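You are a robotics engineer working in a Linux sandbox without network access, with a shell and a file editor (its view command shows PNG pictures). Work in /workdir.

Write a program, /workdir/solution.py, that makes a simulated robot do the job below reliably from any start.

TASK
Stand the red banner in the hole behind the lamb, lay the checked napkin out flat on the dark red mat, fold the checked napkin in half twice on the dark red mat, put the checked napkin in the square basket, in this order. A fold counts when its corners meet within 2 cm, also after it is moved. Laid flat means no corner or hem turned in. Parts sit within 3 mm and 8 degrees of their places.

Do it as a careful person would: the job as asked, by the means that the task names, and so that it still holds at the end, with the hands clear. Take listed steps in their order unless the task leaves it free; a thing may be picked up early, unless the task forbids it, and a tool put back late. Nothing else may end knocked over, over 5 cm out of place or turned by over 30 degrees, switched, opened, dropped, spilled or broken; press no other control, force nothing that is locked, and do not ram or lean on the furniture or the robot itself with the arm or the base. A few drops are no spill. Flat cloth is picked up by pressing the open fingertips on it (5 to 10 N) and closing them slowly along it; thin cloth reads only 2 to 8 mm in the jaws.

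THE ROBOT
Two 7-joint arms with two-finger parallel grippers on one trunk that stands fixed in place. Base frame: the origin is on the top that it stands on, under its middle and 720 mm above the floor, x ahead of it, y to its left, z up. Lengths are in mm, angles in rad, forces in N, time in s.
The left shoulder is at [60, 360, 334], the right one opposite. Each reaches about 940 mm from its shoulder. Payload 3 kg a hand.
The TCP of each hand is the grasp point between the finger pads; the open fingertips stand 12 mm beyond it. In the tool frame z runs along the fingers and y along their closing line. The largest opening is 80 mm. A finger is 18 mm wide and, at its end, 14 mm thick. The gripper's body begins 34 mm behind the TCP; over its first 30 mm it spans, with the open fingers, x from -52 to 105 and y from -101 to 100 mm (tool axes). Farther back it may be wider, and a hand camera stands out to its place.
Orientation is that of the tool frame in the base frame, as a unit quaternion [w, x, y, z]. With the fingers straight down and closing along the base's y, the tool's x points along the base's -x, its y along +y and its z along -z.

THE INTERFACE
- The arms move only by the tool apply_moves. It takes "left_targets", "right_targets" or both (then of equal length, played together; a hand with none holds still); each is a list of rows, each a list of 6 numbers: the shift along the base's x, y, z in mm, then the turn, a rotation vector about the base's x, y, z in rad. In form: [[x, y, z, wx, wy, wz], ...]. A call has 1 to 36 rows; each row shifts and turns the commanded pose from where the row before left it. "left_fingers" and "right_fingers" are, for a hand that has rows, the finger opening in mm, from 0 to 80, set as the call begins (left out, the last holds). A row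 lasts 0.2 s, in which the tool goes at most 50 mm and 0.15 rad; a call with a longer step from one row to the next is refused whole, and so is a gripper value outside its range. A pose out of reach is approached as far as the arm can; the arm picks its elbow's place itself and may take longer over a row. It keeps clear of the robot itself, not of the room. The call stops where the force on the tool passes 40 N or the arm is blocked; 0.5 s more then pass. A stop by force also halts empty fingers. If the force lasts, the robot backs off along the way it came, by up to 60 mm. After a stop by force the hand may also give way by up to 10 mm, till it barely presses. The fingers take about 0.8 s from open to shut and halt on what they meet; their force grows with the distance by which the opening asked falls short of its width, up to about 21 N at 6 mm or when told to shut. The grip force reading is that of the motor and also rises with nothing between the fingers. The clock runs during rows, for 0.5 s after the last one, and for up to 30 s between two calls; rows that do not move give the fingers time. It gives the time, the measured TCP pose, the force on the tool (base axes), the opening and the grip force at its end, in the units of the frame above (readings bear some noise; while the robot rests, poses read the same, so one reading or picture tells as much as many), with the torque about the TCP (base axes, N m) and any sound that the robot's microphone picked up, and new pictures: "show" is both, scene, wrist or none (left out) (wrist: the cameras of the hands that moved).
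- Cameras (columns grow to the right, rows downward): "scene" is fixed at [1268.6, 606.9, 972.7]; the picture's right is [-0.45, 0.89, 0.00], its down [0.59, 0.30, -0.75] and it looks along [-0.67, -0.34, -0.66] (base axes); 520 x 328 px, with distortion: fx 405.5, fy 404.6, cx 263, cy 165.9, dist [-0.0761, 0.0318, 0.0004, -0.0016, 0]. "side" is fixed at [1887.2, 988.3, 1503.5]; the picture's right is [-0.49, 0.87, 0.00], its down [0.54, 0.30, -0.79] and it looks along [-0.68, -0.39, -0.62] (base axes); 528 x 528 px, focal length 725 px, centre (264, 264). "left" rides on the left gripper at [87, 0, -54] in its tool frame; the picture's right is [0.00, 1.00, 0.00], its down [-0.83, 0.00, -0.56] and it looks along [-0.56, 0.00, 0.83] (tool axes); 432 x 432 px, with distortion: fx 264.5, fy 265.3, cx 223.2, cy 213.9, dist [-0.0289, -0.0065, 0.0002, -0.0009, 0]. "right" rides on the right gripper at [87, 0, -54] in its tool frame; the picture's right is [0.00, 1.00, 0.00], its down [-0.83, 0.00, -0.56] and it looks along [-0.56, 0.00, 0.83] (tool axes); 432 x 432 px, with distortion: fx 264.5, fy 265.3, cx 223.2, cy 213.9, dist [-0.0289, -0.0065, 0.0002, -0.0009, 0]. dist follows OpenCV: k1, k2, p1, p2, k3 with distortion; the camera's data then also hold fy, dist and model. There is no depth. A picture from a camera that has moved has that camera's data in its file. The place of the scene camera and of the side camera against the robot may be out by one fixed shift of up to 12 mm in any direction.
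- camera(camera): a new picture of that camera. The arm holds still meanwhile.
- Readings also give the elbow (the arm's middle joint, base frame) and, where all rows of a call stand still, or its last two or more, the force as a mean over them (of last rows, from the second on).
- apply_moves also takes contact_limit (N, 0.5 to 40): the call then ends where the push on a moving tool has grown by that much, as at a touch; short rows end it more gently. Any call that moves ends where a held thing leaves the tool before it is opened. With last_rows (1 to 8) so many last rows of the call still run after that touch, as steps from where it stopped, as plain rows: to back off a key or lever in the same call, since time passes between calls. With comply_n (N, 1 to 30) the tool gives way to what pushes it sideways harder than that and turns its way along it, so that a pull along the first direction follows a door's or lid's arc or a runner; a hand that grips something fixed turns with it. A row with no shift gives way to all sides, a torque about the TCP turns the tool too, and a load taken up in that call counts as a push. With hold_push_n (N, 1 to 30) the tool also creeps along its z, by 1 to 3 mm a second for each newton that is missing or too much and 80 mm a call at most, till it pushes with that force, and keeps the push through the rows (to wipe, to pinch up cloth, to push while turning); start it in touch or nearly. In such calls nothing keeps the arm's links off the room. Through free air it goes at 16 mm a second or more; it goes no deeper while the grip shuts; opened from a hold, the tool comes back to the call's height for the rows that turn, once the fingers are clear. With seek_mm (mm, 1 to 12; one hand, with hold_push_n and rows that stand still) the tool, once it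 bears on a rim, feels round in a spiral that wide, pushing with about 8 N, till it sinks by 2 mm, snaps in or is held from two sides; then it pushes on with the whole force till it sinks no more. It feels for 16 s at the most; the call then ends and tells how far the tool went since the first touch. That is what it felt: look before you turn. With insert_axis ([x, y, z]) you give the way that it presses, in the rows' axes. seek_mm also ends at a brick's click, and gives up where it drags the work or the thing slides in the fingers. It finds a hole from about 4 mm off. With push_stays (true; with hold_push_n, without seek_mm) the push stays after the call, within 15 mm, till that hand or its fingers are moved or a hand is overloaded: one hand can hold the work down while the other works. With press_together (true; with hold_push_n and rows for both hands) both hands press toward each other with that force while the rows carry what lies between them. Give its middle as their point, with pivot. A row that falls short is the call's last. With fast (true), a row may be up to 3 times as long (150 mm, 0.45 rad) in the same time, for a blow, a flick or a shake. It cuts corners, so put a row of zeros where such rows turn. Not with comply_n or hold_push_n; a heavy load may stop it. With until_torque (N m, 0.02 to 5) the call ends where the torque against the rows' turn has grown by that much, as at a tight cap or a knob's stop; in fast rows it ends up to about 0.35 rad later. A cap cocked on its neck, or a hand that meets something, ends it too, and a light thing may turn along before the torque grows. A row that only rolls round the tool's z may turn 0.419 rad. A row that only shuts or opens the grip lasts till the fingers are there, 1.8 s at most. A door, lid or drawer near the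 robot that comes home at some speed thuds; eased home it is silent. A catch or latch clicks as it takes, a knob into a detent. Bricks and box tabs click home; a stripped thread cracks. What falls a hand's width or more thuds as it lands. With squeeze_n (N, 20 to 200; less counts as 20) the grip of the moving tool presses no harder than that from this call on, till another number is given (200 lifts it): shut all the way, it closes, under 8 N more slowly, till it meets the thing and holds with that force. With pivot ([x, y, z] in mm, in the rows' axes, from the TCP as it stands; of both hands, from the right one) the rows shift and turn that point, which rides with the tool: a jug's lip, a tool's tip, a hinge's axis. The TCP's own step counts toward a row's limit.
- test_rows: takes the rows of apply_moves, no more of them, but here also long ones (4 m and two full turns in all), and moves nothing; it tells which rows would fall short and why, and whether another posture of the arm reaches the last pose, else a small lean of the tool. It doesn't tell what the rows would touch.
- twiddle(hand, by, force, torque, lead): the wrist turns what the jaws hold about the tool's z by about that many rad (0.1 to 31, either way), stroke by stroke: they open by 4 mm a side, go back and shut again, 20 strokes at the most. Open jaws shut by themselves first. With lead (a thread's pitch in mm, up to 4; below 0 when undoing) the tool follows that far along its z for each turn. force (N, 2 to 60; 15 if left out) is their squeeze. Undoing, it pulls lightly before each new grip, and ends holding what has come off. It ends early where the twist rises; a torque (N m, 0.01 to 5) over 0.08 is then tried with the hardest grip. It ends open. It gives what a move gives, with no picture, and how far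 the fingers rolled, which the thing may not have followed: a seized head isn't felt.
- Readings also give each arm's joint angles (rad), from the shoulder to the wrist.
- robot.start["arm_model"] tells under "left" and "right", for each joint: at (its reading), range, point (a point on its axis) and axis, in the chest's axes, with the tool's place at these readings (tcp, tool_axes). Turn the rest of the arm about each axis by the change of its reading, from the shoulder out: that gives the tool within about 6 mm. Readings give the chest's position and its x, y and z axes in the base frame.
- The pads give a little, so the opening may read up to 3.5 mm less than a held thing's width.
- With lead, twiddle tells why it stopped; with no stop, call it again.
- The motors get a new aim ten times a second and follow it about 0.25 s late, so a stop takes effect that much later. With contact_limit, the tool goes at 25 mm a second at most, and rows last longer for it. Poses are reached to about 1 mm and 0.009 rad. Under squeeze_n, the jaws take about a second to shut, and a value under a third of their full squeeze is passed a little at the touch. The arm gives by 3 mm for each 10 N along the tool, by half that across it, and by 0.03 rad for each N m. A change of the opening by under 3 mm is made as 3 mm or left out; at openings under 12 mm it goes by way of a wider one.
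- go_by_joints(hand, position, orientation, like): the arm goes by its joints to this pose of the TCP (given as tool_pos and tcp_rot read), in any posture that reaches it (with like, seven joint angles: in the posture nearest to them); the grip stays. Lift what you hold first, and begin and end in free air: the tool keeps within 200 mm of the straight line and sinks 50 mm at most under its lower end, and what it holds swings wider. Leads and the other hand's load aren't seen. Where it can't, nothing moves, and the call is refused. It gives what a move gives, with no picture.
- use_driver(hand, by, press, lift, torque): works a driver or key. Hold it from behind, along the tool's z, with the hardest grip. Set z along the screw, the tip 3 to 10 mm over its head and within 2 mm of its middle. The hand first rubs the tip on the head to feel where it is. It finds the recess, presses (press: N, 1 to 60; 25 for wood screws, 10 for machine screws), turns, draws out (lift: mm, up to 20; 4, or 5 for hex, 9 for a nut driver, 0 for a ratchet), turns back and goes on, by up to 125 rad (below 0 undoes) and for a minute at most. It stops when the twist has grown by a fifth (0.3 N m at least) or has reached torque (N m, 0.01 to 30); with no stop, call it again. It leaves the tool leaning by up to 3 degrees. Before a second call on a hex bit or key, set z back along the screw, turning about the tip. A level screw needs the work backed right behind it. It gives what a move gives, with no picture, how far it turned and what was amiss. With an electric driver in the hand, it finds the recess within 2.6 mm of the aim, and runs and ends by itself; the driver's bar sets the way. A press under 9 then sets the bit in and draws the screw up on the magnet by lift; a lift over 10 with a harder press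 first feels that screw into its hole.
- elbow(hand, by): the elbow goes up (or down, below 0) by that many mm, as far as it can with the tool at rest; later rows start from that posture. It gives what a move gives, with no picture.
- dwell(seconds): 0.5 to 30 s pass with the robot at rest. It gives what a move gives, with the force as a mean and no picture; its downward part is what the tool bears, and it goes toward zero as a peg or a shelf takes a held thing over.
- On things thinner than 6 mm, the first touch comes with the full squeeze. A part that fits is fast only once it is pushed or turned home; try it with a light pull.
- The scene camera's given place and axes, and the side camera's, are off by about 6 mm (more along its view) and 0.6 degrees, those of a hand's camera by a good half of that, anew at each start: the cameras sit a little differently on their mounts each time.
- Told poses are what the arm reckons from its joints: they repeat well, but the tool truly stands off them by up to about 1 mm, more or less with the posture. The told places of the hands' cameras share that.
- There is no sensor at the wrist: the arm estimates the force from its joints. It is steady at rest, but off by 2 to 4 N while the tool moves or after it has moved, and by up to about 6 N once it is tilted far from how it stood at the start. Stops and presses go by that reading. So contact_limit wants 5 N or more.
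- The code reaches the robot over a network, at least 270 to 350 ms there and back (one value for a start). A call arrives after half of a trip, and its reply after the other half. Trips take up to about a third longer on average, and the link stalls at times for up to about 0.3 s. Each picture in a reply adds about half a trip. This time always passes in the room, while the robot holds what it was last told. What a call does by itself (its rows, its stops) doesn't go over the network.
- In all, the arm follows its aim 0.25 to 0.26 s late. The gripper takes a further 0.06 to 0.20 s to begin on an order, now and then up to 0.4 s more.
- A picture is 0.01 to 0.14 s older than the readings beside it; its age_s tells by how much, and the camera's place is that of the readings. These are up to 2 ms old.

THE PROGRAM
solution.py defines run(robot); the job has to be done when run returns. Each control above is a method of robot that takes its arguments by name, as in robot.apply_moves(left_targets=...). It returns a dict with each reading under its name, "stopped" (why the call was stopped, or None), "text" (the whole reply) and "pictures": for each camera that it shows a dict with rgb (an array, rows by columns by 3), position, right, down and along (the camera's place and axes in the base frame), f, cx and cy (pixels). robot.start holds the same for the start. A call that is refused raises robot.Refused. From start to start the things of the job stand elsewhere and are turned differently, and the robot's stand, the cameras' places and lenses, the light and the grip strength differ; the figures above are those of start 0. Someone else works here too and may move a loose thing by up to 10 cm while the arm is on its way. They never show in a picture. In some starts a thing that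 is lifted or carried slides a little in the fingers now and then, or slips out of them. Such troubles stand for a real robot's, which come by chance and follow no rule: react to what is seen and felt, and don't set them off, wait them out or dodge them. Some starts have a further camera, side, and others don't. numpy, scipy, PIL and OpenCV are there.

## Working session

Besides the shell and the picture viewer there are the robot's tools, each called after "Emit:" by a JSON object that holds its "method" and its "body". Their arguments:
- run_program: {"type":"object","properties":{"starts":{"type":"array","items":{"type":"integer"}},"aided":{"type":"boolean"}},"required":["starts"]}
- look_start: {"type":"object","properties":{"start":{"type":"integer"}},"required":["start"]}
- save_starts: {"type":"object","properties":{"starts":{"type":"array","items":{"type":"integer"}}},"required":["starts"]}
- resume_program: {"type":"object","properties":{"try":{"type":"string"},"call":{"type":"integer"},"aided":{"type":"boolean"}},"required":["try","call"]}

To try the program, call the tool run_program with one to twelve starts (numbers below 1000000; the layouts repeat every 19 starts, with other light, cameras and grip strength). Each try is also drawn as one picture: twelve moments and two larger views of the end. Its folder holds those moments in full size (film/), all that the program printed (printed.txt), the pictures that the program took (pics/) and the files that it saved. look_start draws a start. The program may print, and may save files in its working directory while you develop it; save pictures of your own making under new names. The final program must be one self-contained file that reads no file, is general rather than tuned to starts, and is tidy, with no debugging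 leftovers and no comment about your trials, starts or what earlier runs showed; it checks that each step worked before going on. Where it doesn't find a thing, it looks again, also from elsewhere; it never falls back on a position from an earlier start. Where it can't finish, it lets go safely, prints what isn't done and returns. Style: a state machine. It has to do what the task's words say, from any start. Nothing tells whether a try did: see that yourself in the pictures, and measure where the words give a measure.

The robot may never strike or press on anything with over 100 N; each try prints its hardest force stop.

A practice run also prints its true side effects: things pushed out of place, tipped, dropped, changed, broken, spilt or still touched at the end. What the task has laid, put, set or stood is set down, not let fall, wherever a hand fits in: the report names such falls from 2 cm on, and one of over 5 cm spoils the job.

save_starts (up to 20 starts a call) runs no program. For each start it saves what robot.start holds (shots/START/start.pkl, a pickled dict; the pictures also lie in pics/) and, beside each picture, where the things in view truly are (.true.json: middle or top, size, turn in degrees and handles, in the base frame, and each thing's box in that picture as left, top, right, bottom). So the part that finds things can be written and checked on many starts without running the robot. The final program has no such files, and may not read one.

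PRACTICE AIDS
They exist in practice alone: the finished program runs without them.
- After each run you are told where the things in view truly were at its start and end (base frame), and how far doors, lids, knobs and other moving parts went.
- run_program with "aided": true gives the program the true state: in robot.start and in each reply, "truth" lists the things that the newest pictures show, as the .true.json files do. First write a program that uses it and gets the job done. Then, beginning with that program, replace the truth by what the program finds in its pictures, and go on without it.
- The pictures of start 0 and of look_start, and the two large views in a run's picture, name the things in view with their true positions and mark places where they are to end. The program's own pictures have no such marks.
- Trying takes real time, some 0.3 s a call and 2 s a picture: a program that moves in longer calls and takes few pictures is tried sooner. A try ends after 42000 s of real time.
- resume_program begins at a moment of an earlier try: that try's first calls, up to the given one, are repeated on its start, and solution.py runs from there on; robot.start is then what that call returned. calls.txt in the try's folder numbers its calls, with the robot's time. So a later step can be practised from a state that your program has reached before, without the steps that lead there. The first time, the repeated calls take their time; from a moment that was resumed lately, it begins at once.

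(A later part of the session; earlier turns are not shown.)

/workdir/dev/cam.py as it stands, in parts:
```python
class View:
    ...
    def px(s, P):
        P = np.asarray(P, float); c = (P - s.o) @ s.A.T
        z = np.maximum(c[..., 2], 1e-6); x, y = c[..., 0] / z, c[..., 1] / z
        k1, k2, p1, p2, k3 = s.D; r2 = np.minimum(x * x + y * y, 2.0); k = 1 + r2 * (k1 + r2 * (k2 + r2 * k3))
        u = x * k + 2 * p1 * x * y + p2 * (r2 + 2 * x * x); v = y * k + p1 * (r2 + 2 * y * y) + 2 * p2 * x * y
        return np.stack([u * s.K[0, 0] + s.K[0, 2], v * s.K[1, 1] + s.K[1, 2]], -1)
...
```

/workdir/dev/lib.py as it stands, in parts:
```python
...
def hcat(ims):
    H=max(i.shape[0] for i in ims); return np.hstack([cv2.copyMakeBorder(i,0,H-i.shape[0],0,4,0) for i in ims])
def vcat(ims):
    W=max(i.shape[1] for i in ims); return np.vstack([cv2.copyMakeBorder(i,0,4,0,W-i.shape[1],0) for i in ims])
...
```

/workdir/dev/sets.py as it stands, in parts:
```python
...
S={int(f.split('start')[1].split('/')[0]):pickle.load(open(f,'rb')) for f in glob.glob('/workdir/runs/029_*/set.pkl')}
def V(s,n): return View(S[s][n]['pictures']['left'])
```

```bash
cd /workdir/dev; for f in lib.py sets.py mont.py e4.py e13.py e14.py e16.py e17.py e19.py; do echo "#### $f"; cat $f; done
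```

```text
#### lib.py
exec(open('/workdir/dev/base.py').read()); exec(open('/workdir/dev/cam.py').read())
import json,glob
np.set_printoptions(precision=1,suppress=True,linewidth=160)
def load(f):
    d=json.load(open(f[:-4]+'.json')); d['rgb']=cv2.imread(f)[...,::-1]; return View(d)
def zoom(v,x0,y0,x1,y1,k=6):
    im=cv2.resize(v.rgb[y0:y1,x0:x1,::-1],None,fx=k,fy=k,interpolation=cv2.INTER_CUBIC)
    for x in range((x0+9)//10*10,x1,10):
        cv2.line(im,(int((x-x0+.5)*k),0),(int((x-x0+.5)*k),8),(0,255,255)); cv2.putText(im,str(x),(int((x-x0+.5)*k)-12,20),0,.4,(0,255,255))
    for y in range((y0+9)//10*10,y1,10):
        cv2.line(im,(0,int((y-y0+.5)*k)),(8,int((y-y0+.5)*k)),(0,255,255)); cv2.putText(im,str(y),(10,int((y-y0+.5)*k)+4),0,.4,(0,255,255))
    return im
def hcat(ims):
    H=max(i.shape[0] for i in ims); return np.hstack([cv2.copyMakeBorder(i,0,H-i.shape[0],0,4,0) for i in ims])
def vcat(ims):
    W=max(i.shape[1] for i in ims); return np.vstack([cv2.copyMakeBorder(i,0,4,0,W-i.shape[1],0) for i in ims])
def plan(v,x0,x1,y0,y1,z=5,k=3):
    # picture from above: up = +x, right = -y
    xs=np.arange(x1,x0,-1/k); ys=np.arange(y1,y0,-1/k)
    X,Y=np.meshgrid(xs,ys,indexing='ij'); uv=v.px(np.dstack([X,Y,X*0+z])).astype(np.float32)
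    im=np.ascontiguousarray(cv2.remap(v.rgb[...,::-1],uv[...,0],uv[...,1],cv2.INTER_CUBIC))
    st=20 if k>=2 else 50
    for x in range(int(np.ceil(x0/st))*st,int(x1),st):
        r=int((x1-x)*k); cv2.line(im,(0,r),(8,r),(0,255,255)); cv2.putText(im,str(x),(10,r+4),0,.35,(0,255,255))
    for y in range(int(np.ceil(y0/st))*st,int(y1),st):
        c=int((y1-y)*k); cv2.line(im,(c,0),(c,8),(0,255,255)); cv2.putText(im,str(y),(c-12,20),0,.35,(0,255,255))
    return im
#### sets.py
from lib import *
S={int(f.split('start')[1].split('/')[0]):pickle.load(open(f,'rb')) for f in glob.glob('/workdir/runs/029_*/set.pkl')}
def V(s,n): return View(S[s][n]['pictures']['left'])
#### mont.py
import sys,cv2,numpy as np,os
# mont.py out cols scale files...
out,cols,sc=sys.argv[1],int(sys.argv[2]),float(sys.argv[3])
ims=[]
for f in sys.argv[4:]:
    im=cv2.imread(f); im=im[:,44:476] if im.shape[1]==520 and os.environ.get('FULL') is None else im; im=cv2.resize(im,None,fx=sc,fy=sc,interpolation=cv2.INTER_CUBIC if sc>1 else cv2.INTER_AREA)
    cv2.putText(im,os.path.basename(f)[:-4],(3,14),0,0.5,(0,255,255),1); ims.append(im)
H=max(i.shape[0] for i in ims);W=max(i.shape[1] for i in ims)
ims=[cv2.copyMakeBorder(i,0,H-i.shape[0],0,W-i.shape[1],0) for i in ims]
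while len(ims)%cols: ims.append(ims[0]*0)
cv2.imwrite(out,np.vstack([np.hstack(ims[i:i+cols]) for i in range(0,len(ims),cols)]))
#### e4.py
def run(robot):
    g = Rig(robot); g.truth = robot.start['truth']; t0=time.time()
    C = nap(g); mat=np.array(thing(g.truth,'dark red mat')['centre'])
    p = C[2]+35*np.array([.17,.98,0])+20*np.array([-.94,.33,0])
    g.path({'left': [([*p[:2], 250], tool(-12))],'right':[([400, -500, 300], tool(0, 0))]})
    pinch(g, {'left': (p, tool(-12))}, 0, w=44, show='wrist'); print(time.time()-t0)
    g.go('left', [*p[:2], 50], step=10, show='wrist'); g.say('lift'); nap(g)
    if g.last['left_gripper_width']<0.5: return
    g.path({'left':[([640,mat[1]+200,50],None),([520,mat[1]+20,50],tool(-30)),([370,mat[1]-90,45],tool(-50)),([380,mat[1]-83,22],None)]}, step=25,show='wrist'); g.say('drag'); nap(g)
    g.grip('left', 30, 3)
    g.go('left', g.pos('left')+[0,0,100],show='wrist')
    g.lookat('left', [mat[0]+30,mat[1]+40,0], 420, tool(0,34)); C=nap(g)
    e=unit(C[0]-C[3]); out=np.array([e[1],-e[0],0])
    pl=C[0]-35*e-20*out; pr=C[3]+35*e-20*out; Rl=tool(yaw_for(e,0)); Rr=tool(yaw_for(e,0))
    g.go('left',v3(pl,200),Rl); g.go('right',v3(pr,200),Rr)
    print(g.last['text'][:300])
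#### e13.py
def run(robot):
    g = Rig(robot); t0=time.time(); H=[L,R_]
    C = nap(g); mat=np.array(thing(g.truth,'dark red mat')['centre'])
    e=unit(C[0]-C[3]); out=np.array([e[1],-e[0],0]); w=36; a,b=w/2+9,11
    pl=C[0]-a*e-b*out; pr=C[3]+a*e-b*out; R=tool(yaw_for(e,0))
    g.go(L,v3(pl,200),R); g.go(R_,v3(pr,200),R)
    press(g,{L:(pl,R),R_:(pr,R)},5.3,w,show='wrist')
    g.by({L:-e*w/2,R_:e*w/2},step=4); g.say('slid'); nap(g)
    g.grip(H,0,show='wrist'); g.say('closed'); nap(g)
    yc=mat[1]+30; hw=150-a-w/2
    def P(l,**k): return g.path({h:[([q[0],yc+sg*(hw+(q[2] if len(q)>2 else 0)),q[1]],tool(0)) for q in l] for h,sg in ((L,1),(R_,-1))},**k)
    g.z(H,60,step=15); g.say('lifted')
    if min(g.last['left_gripper_width'],g.last['right_gripper_width'])<0.5: return
    P([(420,250),(280,350)],step=25); g.say('hang'); nap(g)
    P([(280,312),(330,262),(520,85),(590,35)],step=20,show='wrist'); g.say('laid'); nap(g)
    P([(596,28,0),(596,20,-8),(596,16,-8)],step=[4,3,0.8],show='wrist'); g.say('down'); nap(g)
    g.grip(H,w); nap(g)
    P([(596,16,w/2)],step=4,show='wrist'); g.say('spread'); nap(g)
    g.z(H,80,step=20); nap(g)
    g.path({L:[([500,50,250],tool(0,20))],R_:[([450,-450,300],tool(0))]})
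    g.lookat(L, [470,yc,0], 380, tool(0,34),fingers=80); C=nap(g)
    print(time.time()-t0)
#### e14.py
def run(robot):
    g = Rig(robot); t0=time.time(); H=[L,R_]
    C = nap(g); d=4; w=54
    pl=(C[1]+C[2])/2+[6,d-2,0]; pr=(C[0]+C[3])/2+[-14,d,0]; R=tool(0)
    g.go(L,v3(pl,200),R); g.go(R_,v3(pr,200),R)
    press(g,{L:(pl,R),R_:(pr,R)},5.3,w,show='wrist')
    g.shut(H); g.say('closed'); nap(g)
    xc=450; hw=np.linalg.norm(pr-pl)/2+1
    def P(l,**k): return g.path({h:[([xc+sg*hw,q[0],q[1]],tool(0)) for q in l] for h,sg in ((L,-1),(R_,1))},**k)
    y0=0
    g.z(H,60,step=15); g.say('lifted')
    P([(pl[1],175),(y0,175)],step=20,show='both'); g.say('hang'); nap(g)
    g.shut(H,n=4); nap(g)
    P([(y0,148),(y0-20,132),(y0-140,32),(y0-170,24)],step=12,show='wrist'); g.say('laid'); nap(g)
    g.grip(H,40); nap(g)
    P([(y0-195,30),(y0-200,80)],step=[6,20]); nap(g)
    g.path({L:[([400,50,250],tool(0,20))],R_:[([500,-450,300],tool(0))]})
    g.lookat(L, [470,y0-110,0], 300, tool(0,34),fingers=80); C=nap(g)
    g.lookat(L, (C[2]+C[3])/2, 150, tool(-90,-10))
    print(time.time()-t0)
#### e16.py
def run(robot):
    g = Rig(robot); t0=time.time(); H=[L,R_]
    C = nap(g); w=56
    pl=np.array([450,-43,0.]); pr=np.array([446,-168,0.]); Rl=tool(-90,-16); Rr=tool(90,-16)
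    g.go(L,v3(pl,120)+[0,40,0],Rl); g.go(R_,v3(pr,120)-[0,40,0],Rr)
    press(g,{L:(pl,Rl),R_:(pr,Rr)},5.3,w,show='wrist')
    g.shut(H,show='wrist'); g.say('closed'); nap(g)
    def P(l,**k): return g.path({h:[([q[0],p[1],q[1]],R) for q in l] for h,p,R in ((L,pl,Rl),(R_,pr,Rr))},**k)
    x0=380
    g.z(H,60,step=15,show='wrist'); g.say('lifted'); nap(g)
    P([(448,175),(x0,175)],step=20,show='wrist'); g.say('hang'); nap(g)
    P([(x0,148),(x0+20,132),(x0+140,34),(x0+170,27)],step=12,show='wrist'); g.say('laid'); nap(g)
    g.grip(H,40); nap(g)
    P([(x0+195,33),(x0+200,80)],step=[6,20]); nap(g)
    g.path({L:[([450,100,250],tool(-45,10))],R_:[([500,-450,300],tool(45))]})
    g.lookat(L, [x0+110,-105,0], 230, tool(0,34),fingers=80); C=nap(g)
    print(time.time()-t0)
#### e17.py
def run(robot):
    g = Rig(robot); t0=time.time(); H=[L]
    w=48; tip=569; deep=36
    p=np.array([tip-deep+w/2,-107+OFF,0.]); R=tool(-90)
    g.go(L,v3(p,150),R)
    press(g,{L:(p,R)},7,w,depth=0.5)
    for k in range(1,5):
        g.path({L:[(g.cmd[L][0]+[-6,0,0.01],None),(None,None)]},fingers=w-12*k)
    g.say('closed',H); nap(g)
    g.path({L:[(v3(p,60)+[-30,0,0],R),(v3(p,190)+[-110,0,0],R)]},step=15,show='wrist'); nap(g)
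    R2=tool(-90,0,-22); bx,by=361,413+OFF; x0=bx-88
    g.path({L:[([450,-50,320],R),([420,by,320],R2),([x0,by,200],R2)]},step=40); nap(g)
    g.path({L:[([x0,by,150],R2),([x0+20,by,130],R2),([x0+120,by,38],tool(-90,0,-15)),([x0+138,by,28],tool(-90,0,-8))]},step=12,show='wrist'); nap(g)
    g.grip(H,30)
    g.path({L:[([x0+152,by,40],tool(-90)),([x0+165,by,100],tool(-90))]},step=[6,20])
    g.lookat(L, [bx,400,0], 300, tool(-90,34),fingers=80); C=nap(g)
    print(time.time()-t0)
#### e19.py
def run(robot):
    g = Rig(robot); H=[L]; out={}
    def keep(n): out[n]=dict(g.last)
    g.go(R_,[480,-480,300],tool(0))
    g.lookat(L,[440,350,0],520,tool(0,34)); keep('s1')
    b=thing(g.truth,'easter banner'); l=thing(g.truth,'plaster lamb'); a=np.radians(l['yaw']); hole=v3(l['centre'],22)-48*np.array([np.cos(a),np.sin(a),0]); k=thing(g.truth,'banner block')
    g.lookat(L,[440,-100,0],520,tool(0,34)); keep('s0'); m=thing(g.truth,'dark red mat')
    g.lookat(L,v3(m['centre'],0),220,tool(0,34)); keep('pads')
    g.lookat(L,v3(m['centre'],0)+[0,100,0],330,tool(0,34))
    g.lookat(L,hole,280,tool(0,34)); keep('h0')
    g.lookat(L,hole,280,tool(-80,34)); keep('h1')
    g.lookat(L,hole+[70,0,0],330,tool(40,20)); keep('h2')
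    fy=b['yaw']; f=np.array([np.cos(np.radians(fy)),np.sin(np.radians(fy)),0])
    ax=unit(f*np.tan(np.radians(4))+[0,0,1]); p=v3(k['centre'],13)+ax*107
    g.lookat(L,p,190,tool(0,0)); keep('b0')
    g.lookat(L,p,190,tool(-70,0)); keep('b1')
    R=tool(fy,24)
    g.go(L,p+ax*70,R,fingers=40,show='wrist'); keep('b2'); g.go(L,p,step=15)
    g.grip(H,0)
    g.go(L,p+ax*60,step=10,show='wrist'); keep('i0')
    yaw=np.degrees(np.arctan2(hole[1]-360,hole[0]-60))
    g.path({L:[(v3(hole,185),tool(yaw,20)),(v3(hole,175),tool(yaw,20))]},show='wrist'); keep('i1')
    g.go(L,v3(hole,141)+12*np.array([np.cos(np.radians(yaw+90)),np.sin(np.radians(yaw+90)),0]),step=8,show='wrist'); keep('i2')
    g.go(L,v3(hole,141),step=8,show='wrist'); keep('i3')
    g.go(L,v3(hole,132),step=1,show='wrist'); keep('i4'); g.say('in',H)
    g.go(L,v3(hole,185),step=15); g.path({L:[(p+ax*60,R),(p+ax*25,R)]}); g.go(L,v3(hole,185),tool(yaw,20),show='wrist'); keep('i5'); g.say('end',H)
    pickle.dump(out,open('set.pkl','wb'))
```

View /workdir/start0/pics/000_side.png

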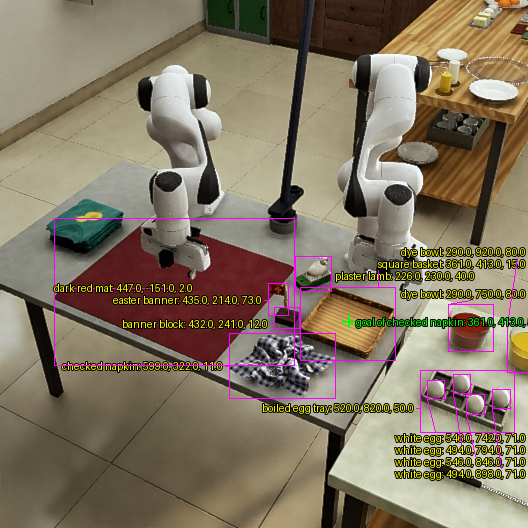

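```bash
cd /workdir; ls runs/009_start2/pics runs/020_start2/pics runs/023_start2/pics runs/024_start2/pics runs/025_start2/pics runs/029_start0/pics| grep -v json; ls shots; cat start0/pics/000_scene.json; cat shots/0/pics/*scene*.true.json | head -150
```

```text
runs/009_start2/pics:
000_left.png
000_right.png
000_scene.png
000_side.png
005_left.png
006_left.png
008_left.png
009_left.png
012_left.png
013_left.png

runs/020_start2/pics:
015_left.png
021_left.png
021_right.png
024_left.png
024_right.png
029_left.png
029_right.png
031_left.png
031_right.png
034_left.png
034_right.png
038_left.png

runs/023_start2/pics:
040_left.png
045_left.png
045_right.png
050_left.png
050_right.png
050_scene.png
052_left.png
052_right.png
058_left.png
059_left.png

runs/024_start2/pics:
061_left.png
067_left.png
067_right.png
068_left.png
068_right.png
070_left.png
070_right.png
071_left.png
071_right.png
072_left.png
072_right.png
077_left.png

runs/025_start2/pics:
078_left.png
082_left.png
086_left.png
089_left.png
092_left.png
092_scene.png
093_left.png
093_scene.png
094_left.png
097_left.png

runs/029_start0/pics:
000_left.png
000_right.png
000_scene.png
000_side.png
002_left.png
004_left.png
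005_left.png
007_left.png
008_left.png
009_left.png
011_left.png
012_left.png
014_left.png
015_left.png
019_left.png
020_left.png
022_left.png
023_left.png
024_left.png
028_left.png
0
1
10
11
12
13
14
15
16
17
18
2
3
4
5
6
7
8
9
{"position": [1268.6, 606.9, 972.7], "right": [-0.4523, 0.8919, 0.0], "down": [0.5853, 0.2968, -0.7545], "along": [-0.673, -0.3413, -0.6562], "f": 405.5, "cx": 263.0, "cy": 165.9, "fy": 404.6, "dist": [-0.0761, 0.0318, 0.0004, -0.0016, 0], "model": "radial", "age_s": 0.095}{"time_s": 0.0, "things": [{"name": "plaster lamb", "centre": [226.0, 230.0, 40.0], "size": [120.0, 56.0, 80.0], "yaw": 152.0, "tilt": 0, "foot_top_z": [0.0, 80.0], "box": [289, 145, 322, 177]}, {"name": "easter banner", "centre": [435.0, 214.0, 73.0], "size": [60.0, 13.0, 137.0], "yaw": -84.0, "tilt": 4, "foot_top_z": [3.0, 143.0], "box": [266, 172, 286, 200]}, {"name": "checked napkin", "centre": [599.0, 322.0, 11.0], "corners": [[504.0, 440.0, 1.0], [507.0, 224.0, 1.0], [690.0, 192.0, 1.0], [683.0, 427.0, 1.0]], "top_z": 45.0, "own_corners": [[504.0, 440.0, 1.0], [507.0, 224.0, 1.0], [690.0, 192.0, 1.0], [683.0, 427.0, 1.0]], "lies_open": 0.48, "box": [231, 218, 333, 287]}, {"name": "dark red mat", "top": [447.0, -151.0, 4.0], "size": [600.0, 520.0], "yaw": -90.0}, {"name": "square basket", "top": [361.0, 413.0, 5.0], "size": [206.0, 206.0], "yaw": -90.0}, {"name": "square basket", "centre": [361.0, 413.0, 15.0], "size": [220.0, 220.0, 30.0], "yaw": -90.0, "tilt": 0, "foot_top_z": [0.0, 30.0], "box": [297, 172, 383, 243]}, {"name": "white egg", "centre": [546.0, 742.0, 71.0], "size": [44.0, 44.0, 56.0], "yaw": 0.0, "tilt": 0, "foot_top_z": [43.0, 99.0], "box": [430, 268, 449, 287]}, {"name": "dye bowl", "centre": [290.0, 750.0, 80.0], "size": [120.0, 114.0, 80.0], "yaw": 0.0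, "tilt": 0, "foot_top_z": [40.0, 120.0], "box": [437, 189, 483, 233]}, {"name": "white egg", "centre": [494.0, 794.0, 71.0], "size": [44.0, 44.0, 56.0], "yaw": 0.0, "tilt": 0, "foot_top_z": [43.0, 99.0], "box": [454, 261, 472, 280]}, {"name": "boiled egg tray", "centre": [520.0, 820.0, 50.0], "size": [217.0, 113.0, 19.0], "yaw": 90.0, "tilt": 0, "foot_top_z": [40.0, 59.0], "box": [422, 253, 515, 324]}, {"name": "dark red mat", "centre": [447.0, -151.0, 2.0], "size": [600.0, 520.0, 4.0], "yaw": -90.0, "tilt": 0, "foot_top_z": [0.0, 4.0], "box": [72, 120, 287, 253]}, {"name": "banner block", "centre": [432.0, 241.0, 12.0], "size": [60.0, 50.0, 24.0], "yaw": -84.0, "tilt": 0, "foot_top_z": [0.0, 24.0], "box": [273, 193, 295, 212]}, {"name": "white egg", "centre": [546.0, 846.0, 71.0], "size": [44.0, 44.0, 56.0], "yaw": 0.0, "tilt": 0, "foot_top_z": [43.0, 99.0], "box": [471, 284, 491, 304]}, {"name": "white egg", "centre": [494.0, 898.0, 71.0], "size": [44.0, 44.0, 56.0], "yaw": 0.0, "tilt": 0, "foot_top_z": [43.0, 99.0], "box": [494, 276, 514, 295]}, {"name": "dye bowl", "centre": [290.0, 920.0, 80.0], "size": [120.0, 114.0, 80.0], "yaw": 0.0, "tilt": 0, "foot_top_z": [40.0, 120.0], "box": [494, 208, 528, 254]}]}
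```

```bash
cd /workdir; python3 dev/mont.py tmp/m.png 3 1.2 runs/029_start0/pics/002_left.png runs/009_start2/pics/013_left.png runs/020_start2/pics/038_left.png runs/023_start2/pics/058_left.png runs/024_start2/pics/077_left.png runs/025_start2/pics/097_left.png
```

```text
(no output)
```

View /workdir/tmp/m.png

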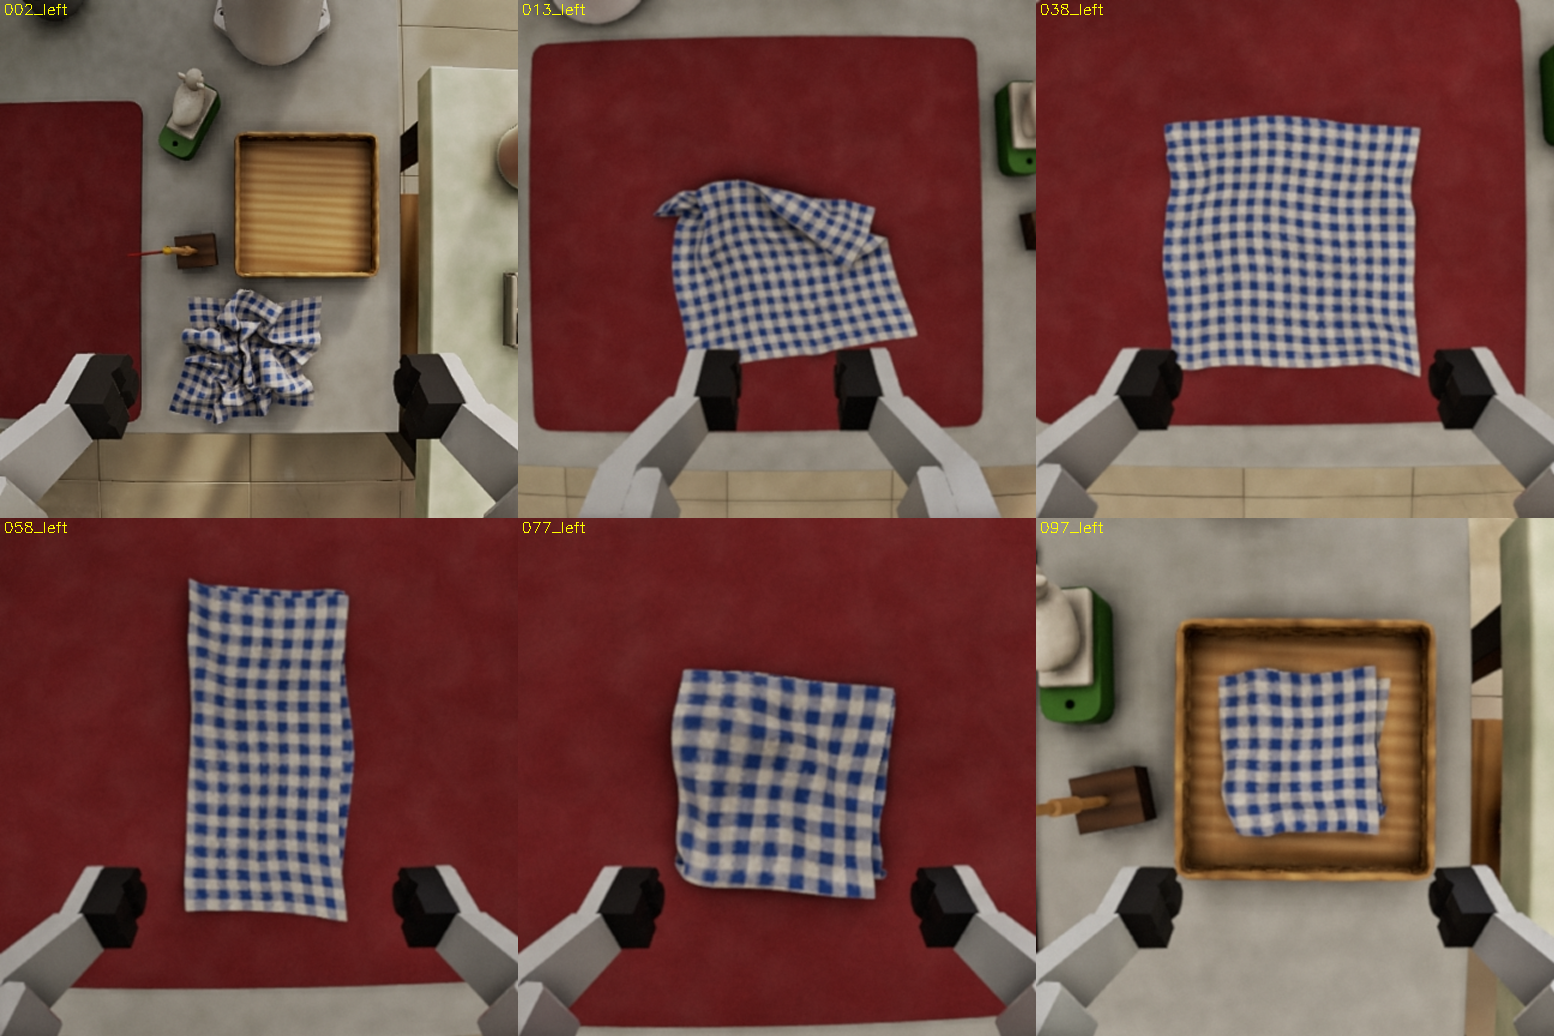

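```bash
cd /workdir/dev; cat > t1.py <<'E'
from sets import *
def T(s,name,rep='s1'):
    for n in [rep]+list(S[s]):
        t=thing(S[s][n].get('truth',[]),name)
        if t: return t
def thing(truth,name):
    for t in truth:
        if t['name']==name and 'centre' in t: return t
def col(v,P,r=2):
    u,w=np.round(v.px(P)).astype(int); return np.median(v.rgb[w-r:w+r+1,u-r:u+r+1].reshape(-1,3),0)
def hole(s):
    l=T(s,'plaster lamb'); a=np.radians(l['yaw']); return np.r_[l['centre'][:2],22]-48*np.array([np.cos(a),np.sin(a),0]),a
def ball(s):
    b=T(s,'easter banner');k=T(s,'banner block'); a=np.radians(b['yaw']); f=np.array([np.cos(a),np.sin(a),0]); ax=f*np.tan(np.radians(4))+[0,0,1]
    return np.r_[k['centre'][:2],13]+ax*125,f
if __name__=='__main__':
  for s in sorted(S):
    v=V(s,'s1'); tb=col(v,[600,490,0],8); h,a=hole(s); B,f=ball(s); m=T(s,'dark red mat')['centre']
    o=lambda c:' '.join('%3d'%x for x in c/tb*100)
    print(s,'table',tb,'| t2',o(col(v,[200,420,0],8)),'| mat',o(col(v,[450,m[1]+260,4],6)),'| matp',o(col(V(s,'pads'),m,9)),'| green',o(col(V(s,'h0'),h+14*np.array([-np.sin(a),np.cos(a),0]))),'| ball',o(col(V(s,'b0'),B,1)),'| flag',o(col(V(s,'b0'),B+f*20-[0,0,27],2)),'| bask',o(col(v,T(s,'square basket')['centre'],15)))
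  ims=[]
  for s in sorted(S):
    ims.append(cv2.resize(V(s,'pads').rgb[250:,:,::-1],None,fx=1.7,fy=1.7))
  cv2.imwrite('../tmp/m.png',vcat([hcat(ims[i:i+2]) for i in range(0,10,2)]))
E
python3 t1.py
```

```text
0 table [158. 151. 138.] | t2  93  92  91 | mat  46  13  14 | matp  56  16  18 | green  39  66  28 | ball 119  90  15 | flag 107  77   6 | bask 104  84  54
1 table [163. 157. 146.] | t2  88  89  89 | mat  63  21  21 | matp  60  18  20 | green  34  59  23 | ball  82  60  40 | flag  90  55   6 | bask 110  87  56
3 table [166. 134. 113.] | t2  92  91  89 | mat  62  17  19 | matp  57  15  16 | green  33  55  19 | ball  28  27  25 | flag  69  16   0 | bask 113  86  53
4 table [177. 178. 172.] | t2  98  97  97 | mat  59  19  22 | matp  57  17  20 | green  33  58  24 | ball  87  63  33 | flag 104  71   9 | bask 116  91  60
5 table [185. 161. 133.] | t2  92  90  90 | mat  63  20  21 | matp  65  19  21 | green  37  60  22 | ball 106  82  27 | flag 102  69   7 | bask 112  91  57
7 table [139. 136. 130.] | t2  92  92  92 | mat  62  20  22 | matp  69  21  23 | green  34  63  23 | ball 118  82   9 | flag 112  75   6 | bask 118  91  58
11 table [166. 158. 142.] | t2  91  91  90 | mat  66  23  24 | matp  65  20  21 | green  39  67  26 | ball  97  65   8 | flag  92  62   8 | bask 111  89  56
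14 table [157. 153. 147.] | t2  99  97  97 | mat  64  22  24 | matp  58  17  19 | green  36  62  25 | ball 109  81  16 | flag 103  66   6 | bask 117  93  61
16 table [164. 167. 154.] | t2  95  95  94 | mat  65  21  23 | matp  73  23  26 | green  35  60  25 | ball  93  60  11 | flag  93  58   5 | bask 117  91  59
18 table [172. 166. 154.] | t2  90  89  88 | mat  56  18  20 | matp  56  17  18 | green  35  61  24 | ball 123  96  26 | flag  68  19   0 | bask 108  85  54
```

View /workdir/tmp/m.png

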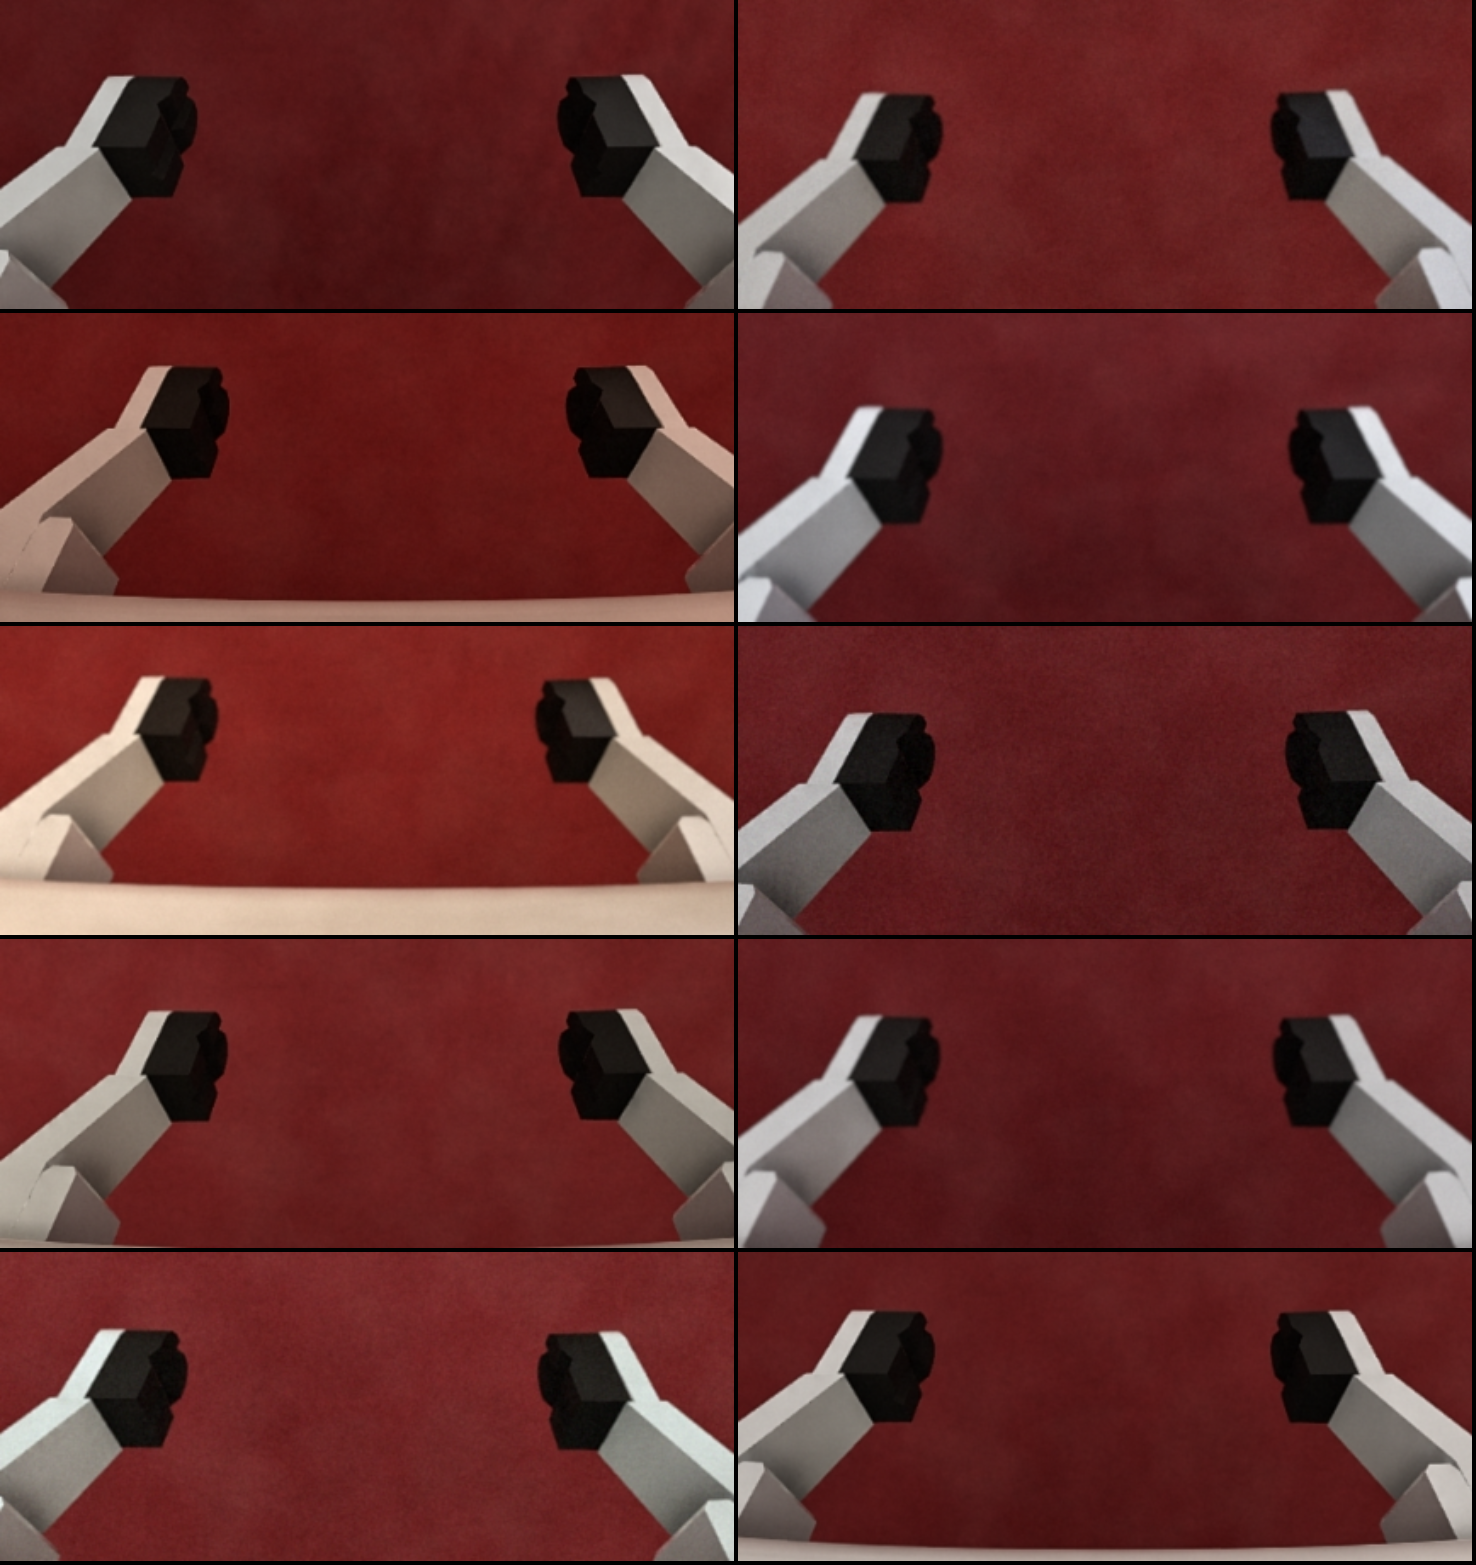

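```bash
cd /workdir/dev; cat > t2.py <<'E'
from t1 import *
rows=[]
for n in ['h0','h2','i1','i2','i3']:
    ims=[]
    for s in sorted(S):
        v=V(s,n); h,a=hole(s); u,w=np.round(v.px(h)).astype(int)
        if n[0]=='h': c=v.rgb[w-20:w+20,u-20:u+20]
        else: c=v.rgb[w-15:w+(65 if n=='i1' else 45),u-14:u+26] if n=='i2' else v.rgb[w-15:w+(65 if n=='i1' else 45),u-20:u+20]
        ims.append(cv2.resize(c[...,::-1],None,fx=4,fy=4,interpolation=cv2.INTER_CUBIC))
    rows.append(hcat(ims))
cv2.imwrite('../tmp/m.png',vcat(rows))
cv2.imwrite('../tmp/m2.png',vcat([hcat([V(s,n).rgb[...,::-1] for n in ['b0','b2','i0','i1']]) for s in (0,3,5)]))
E
python3 t2.py
```

```text
(no output)
```

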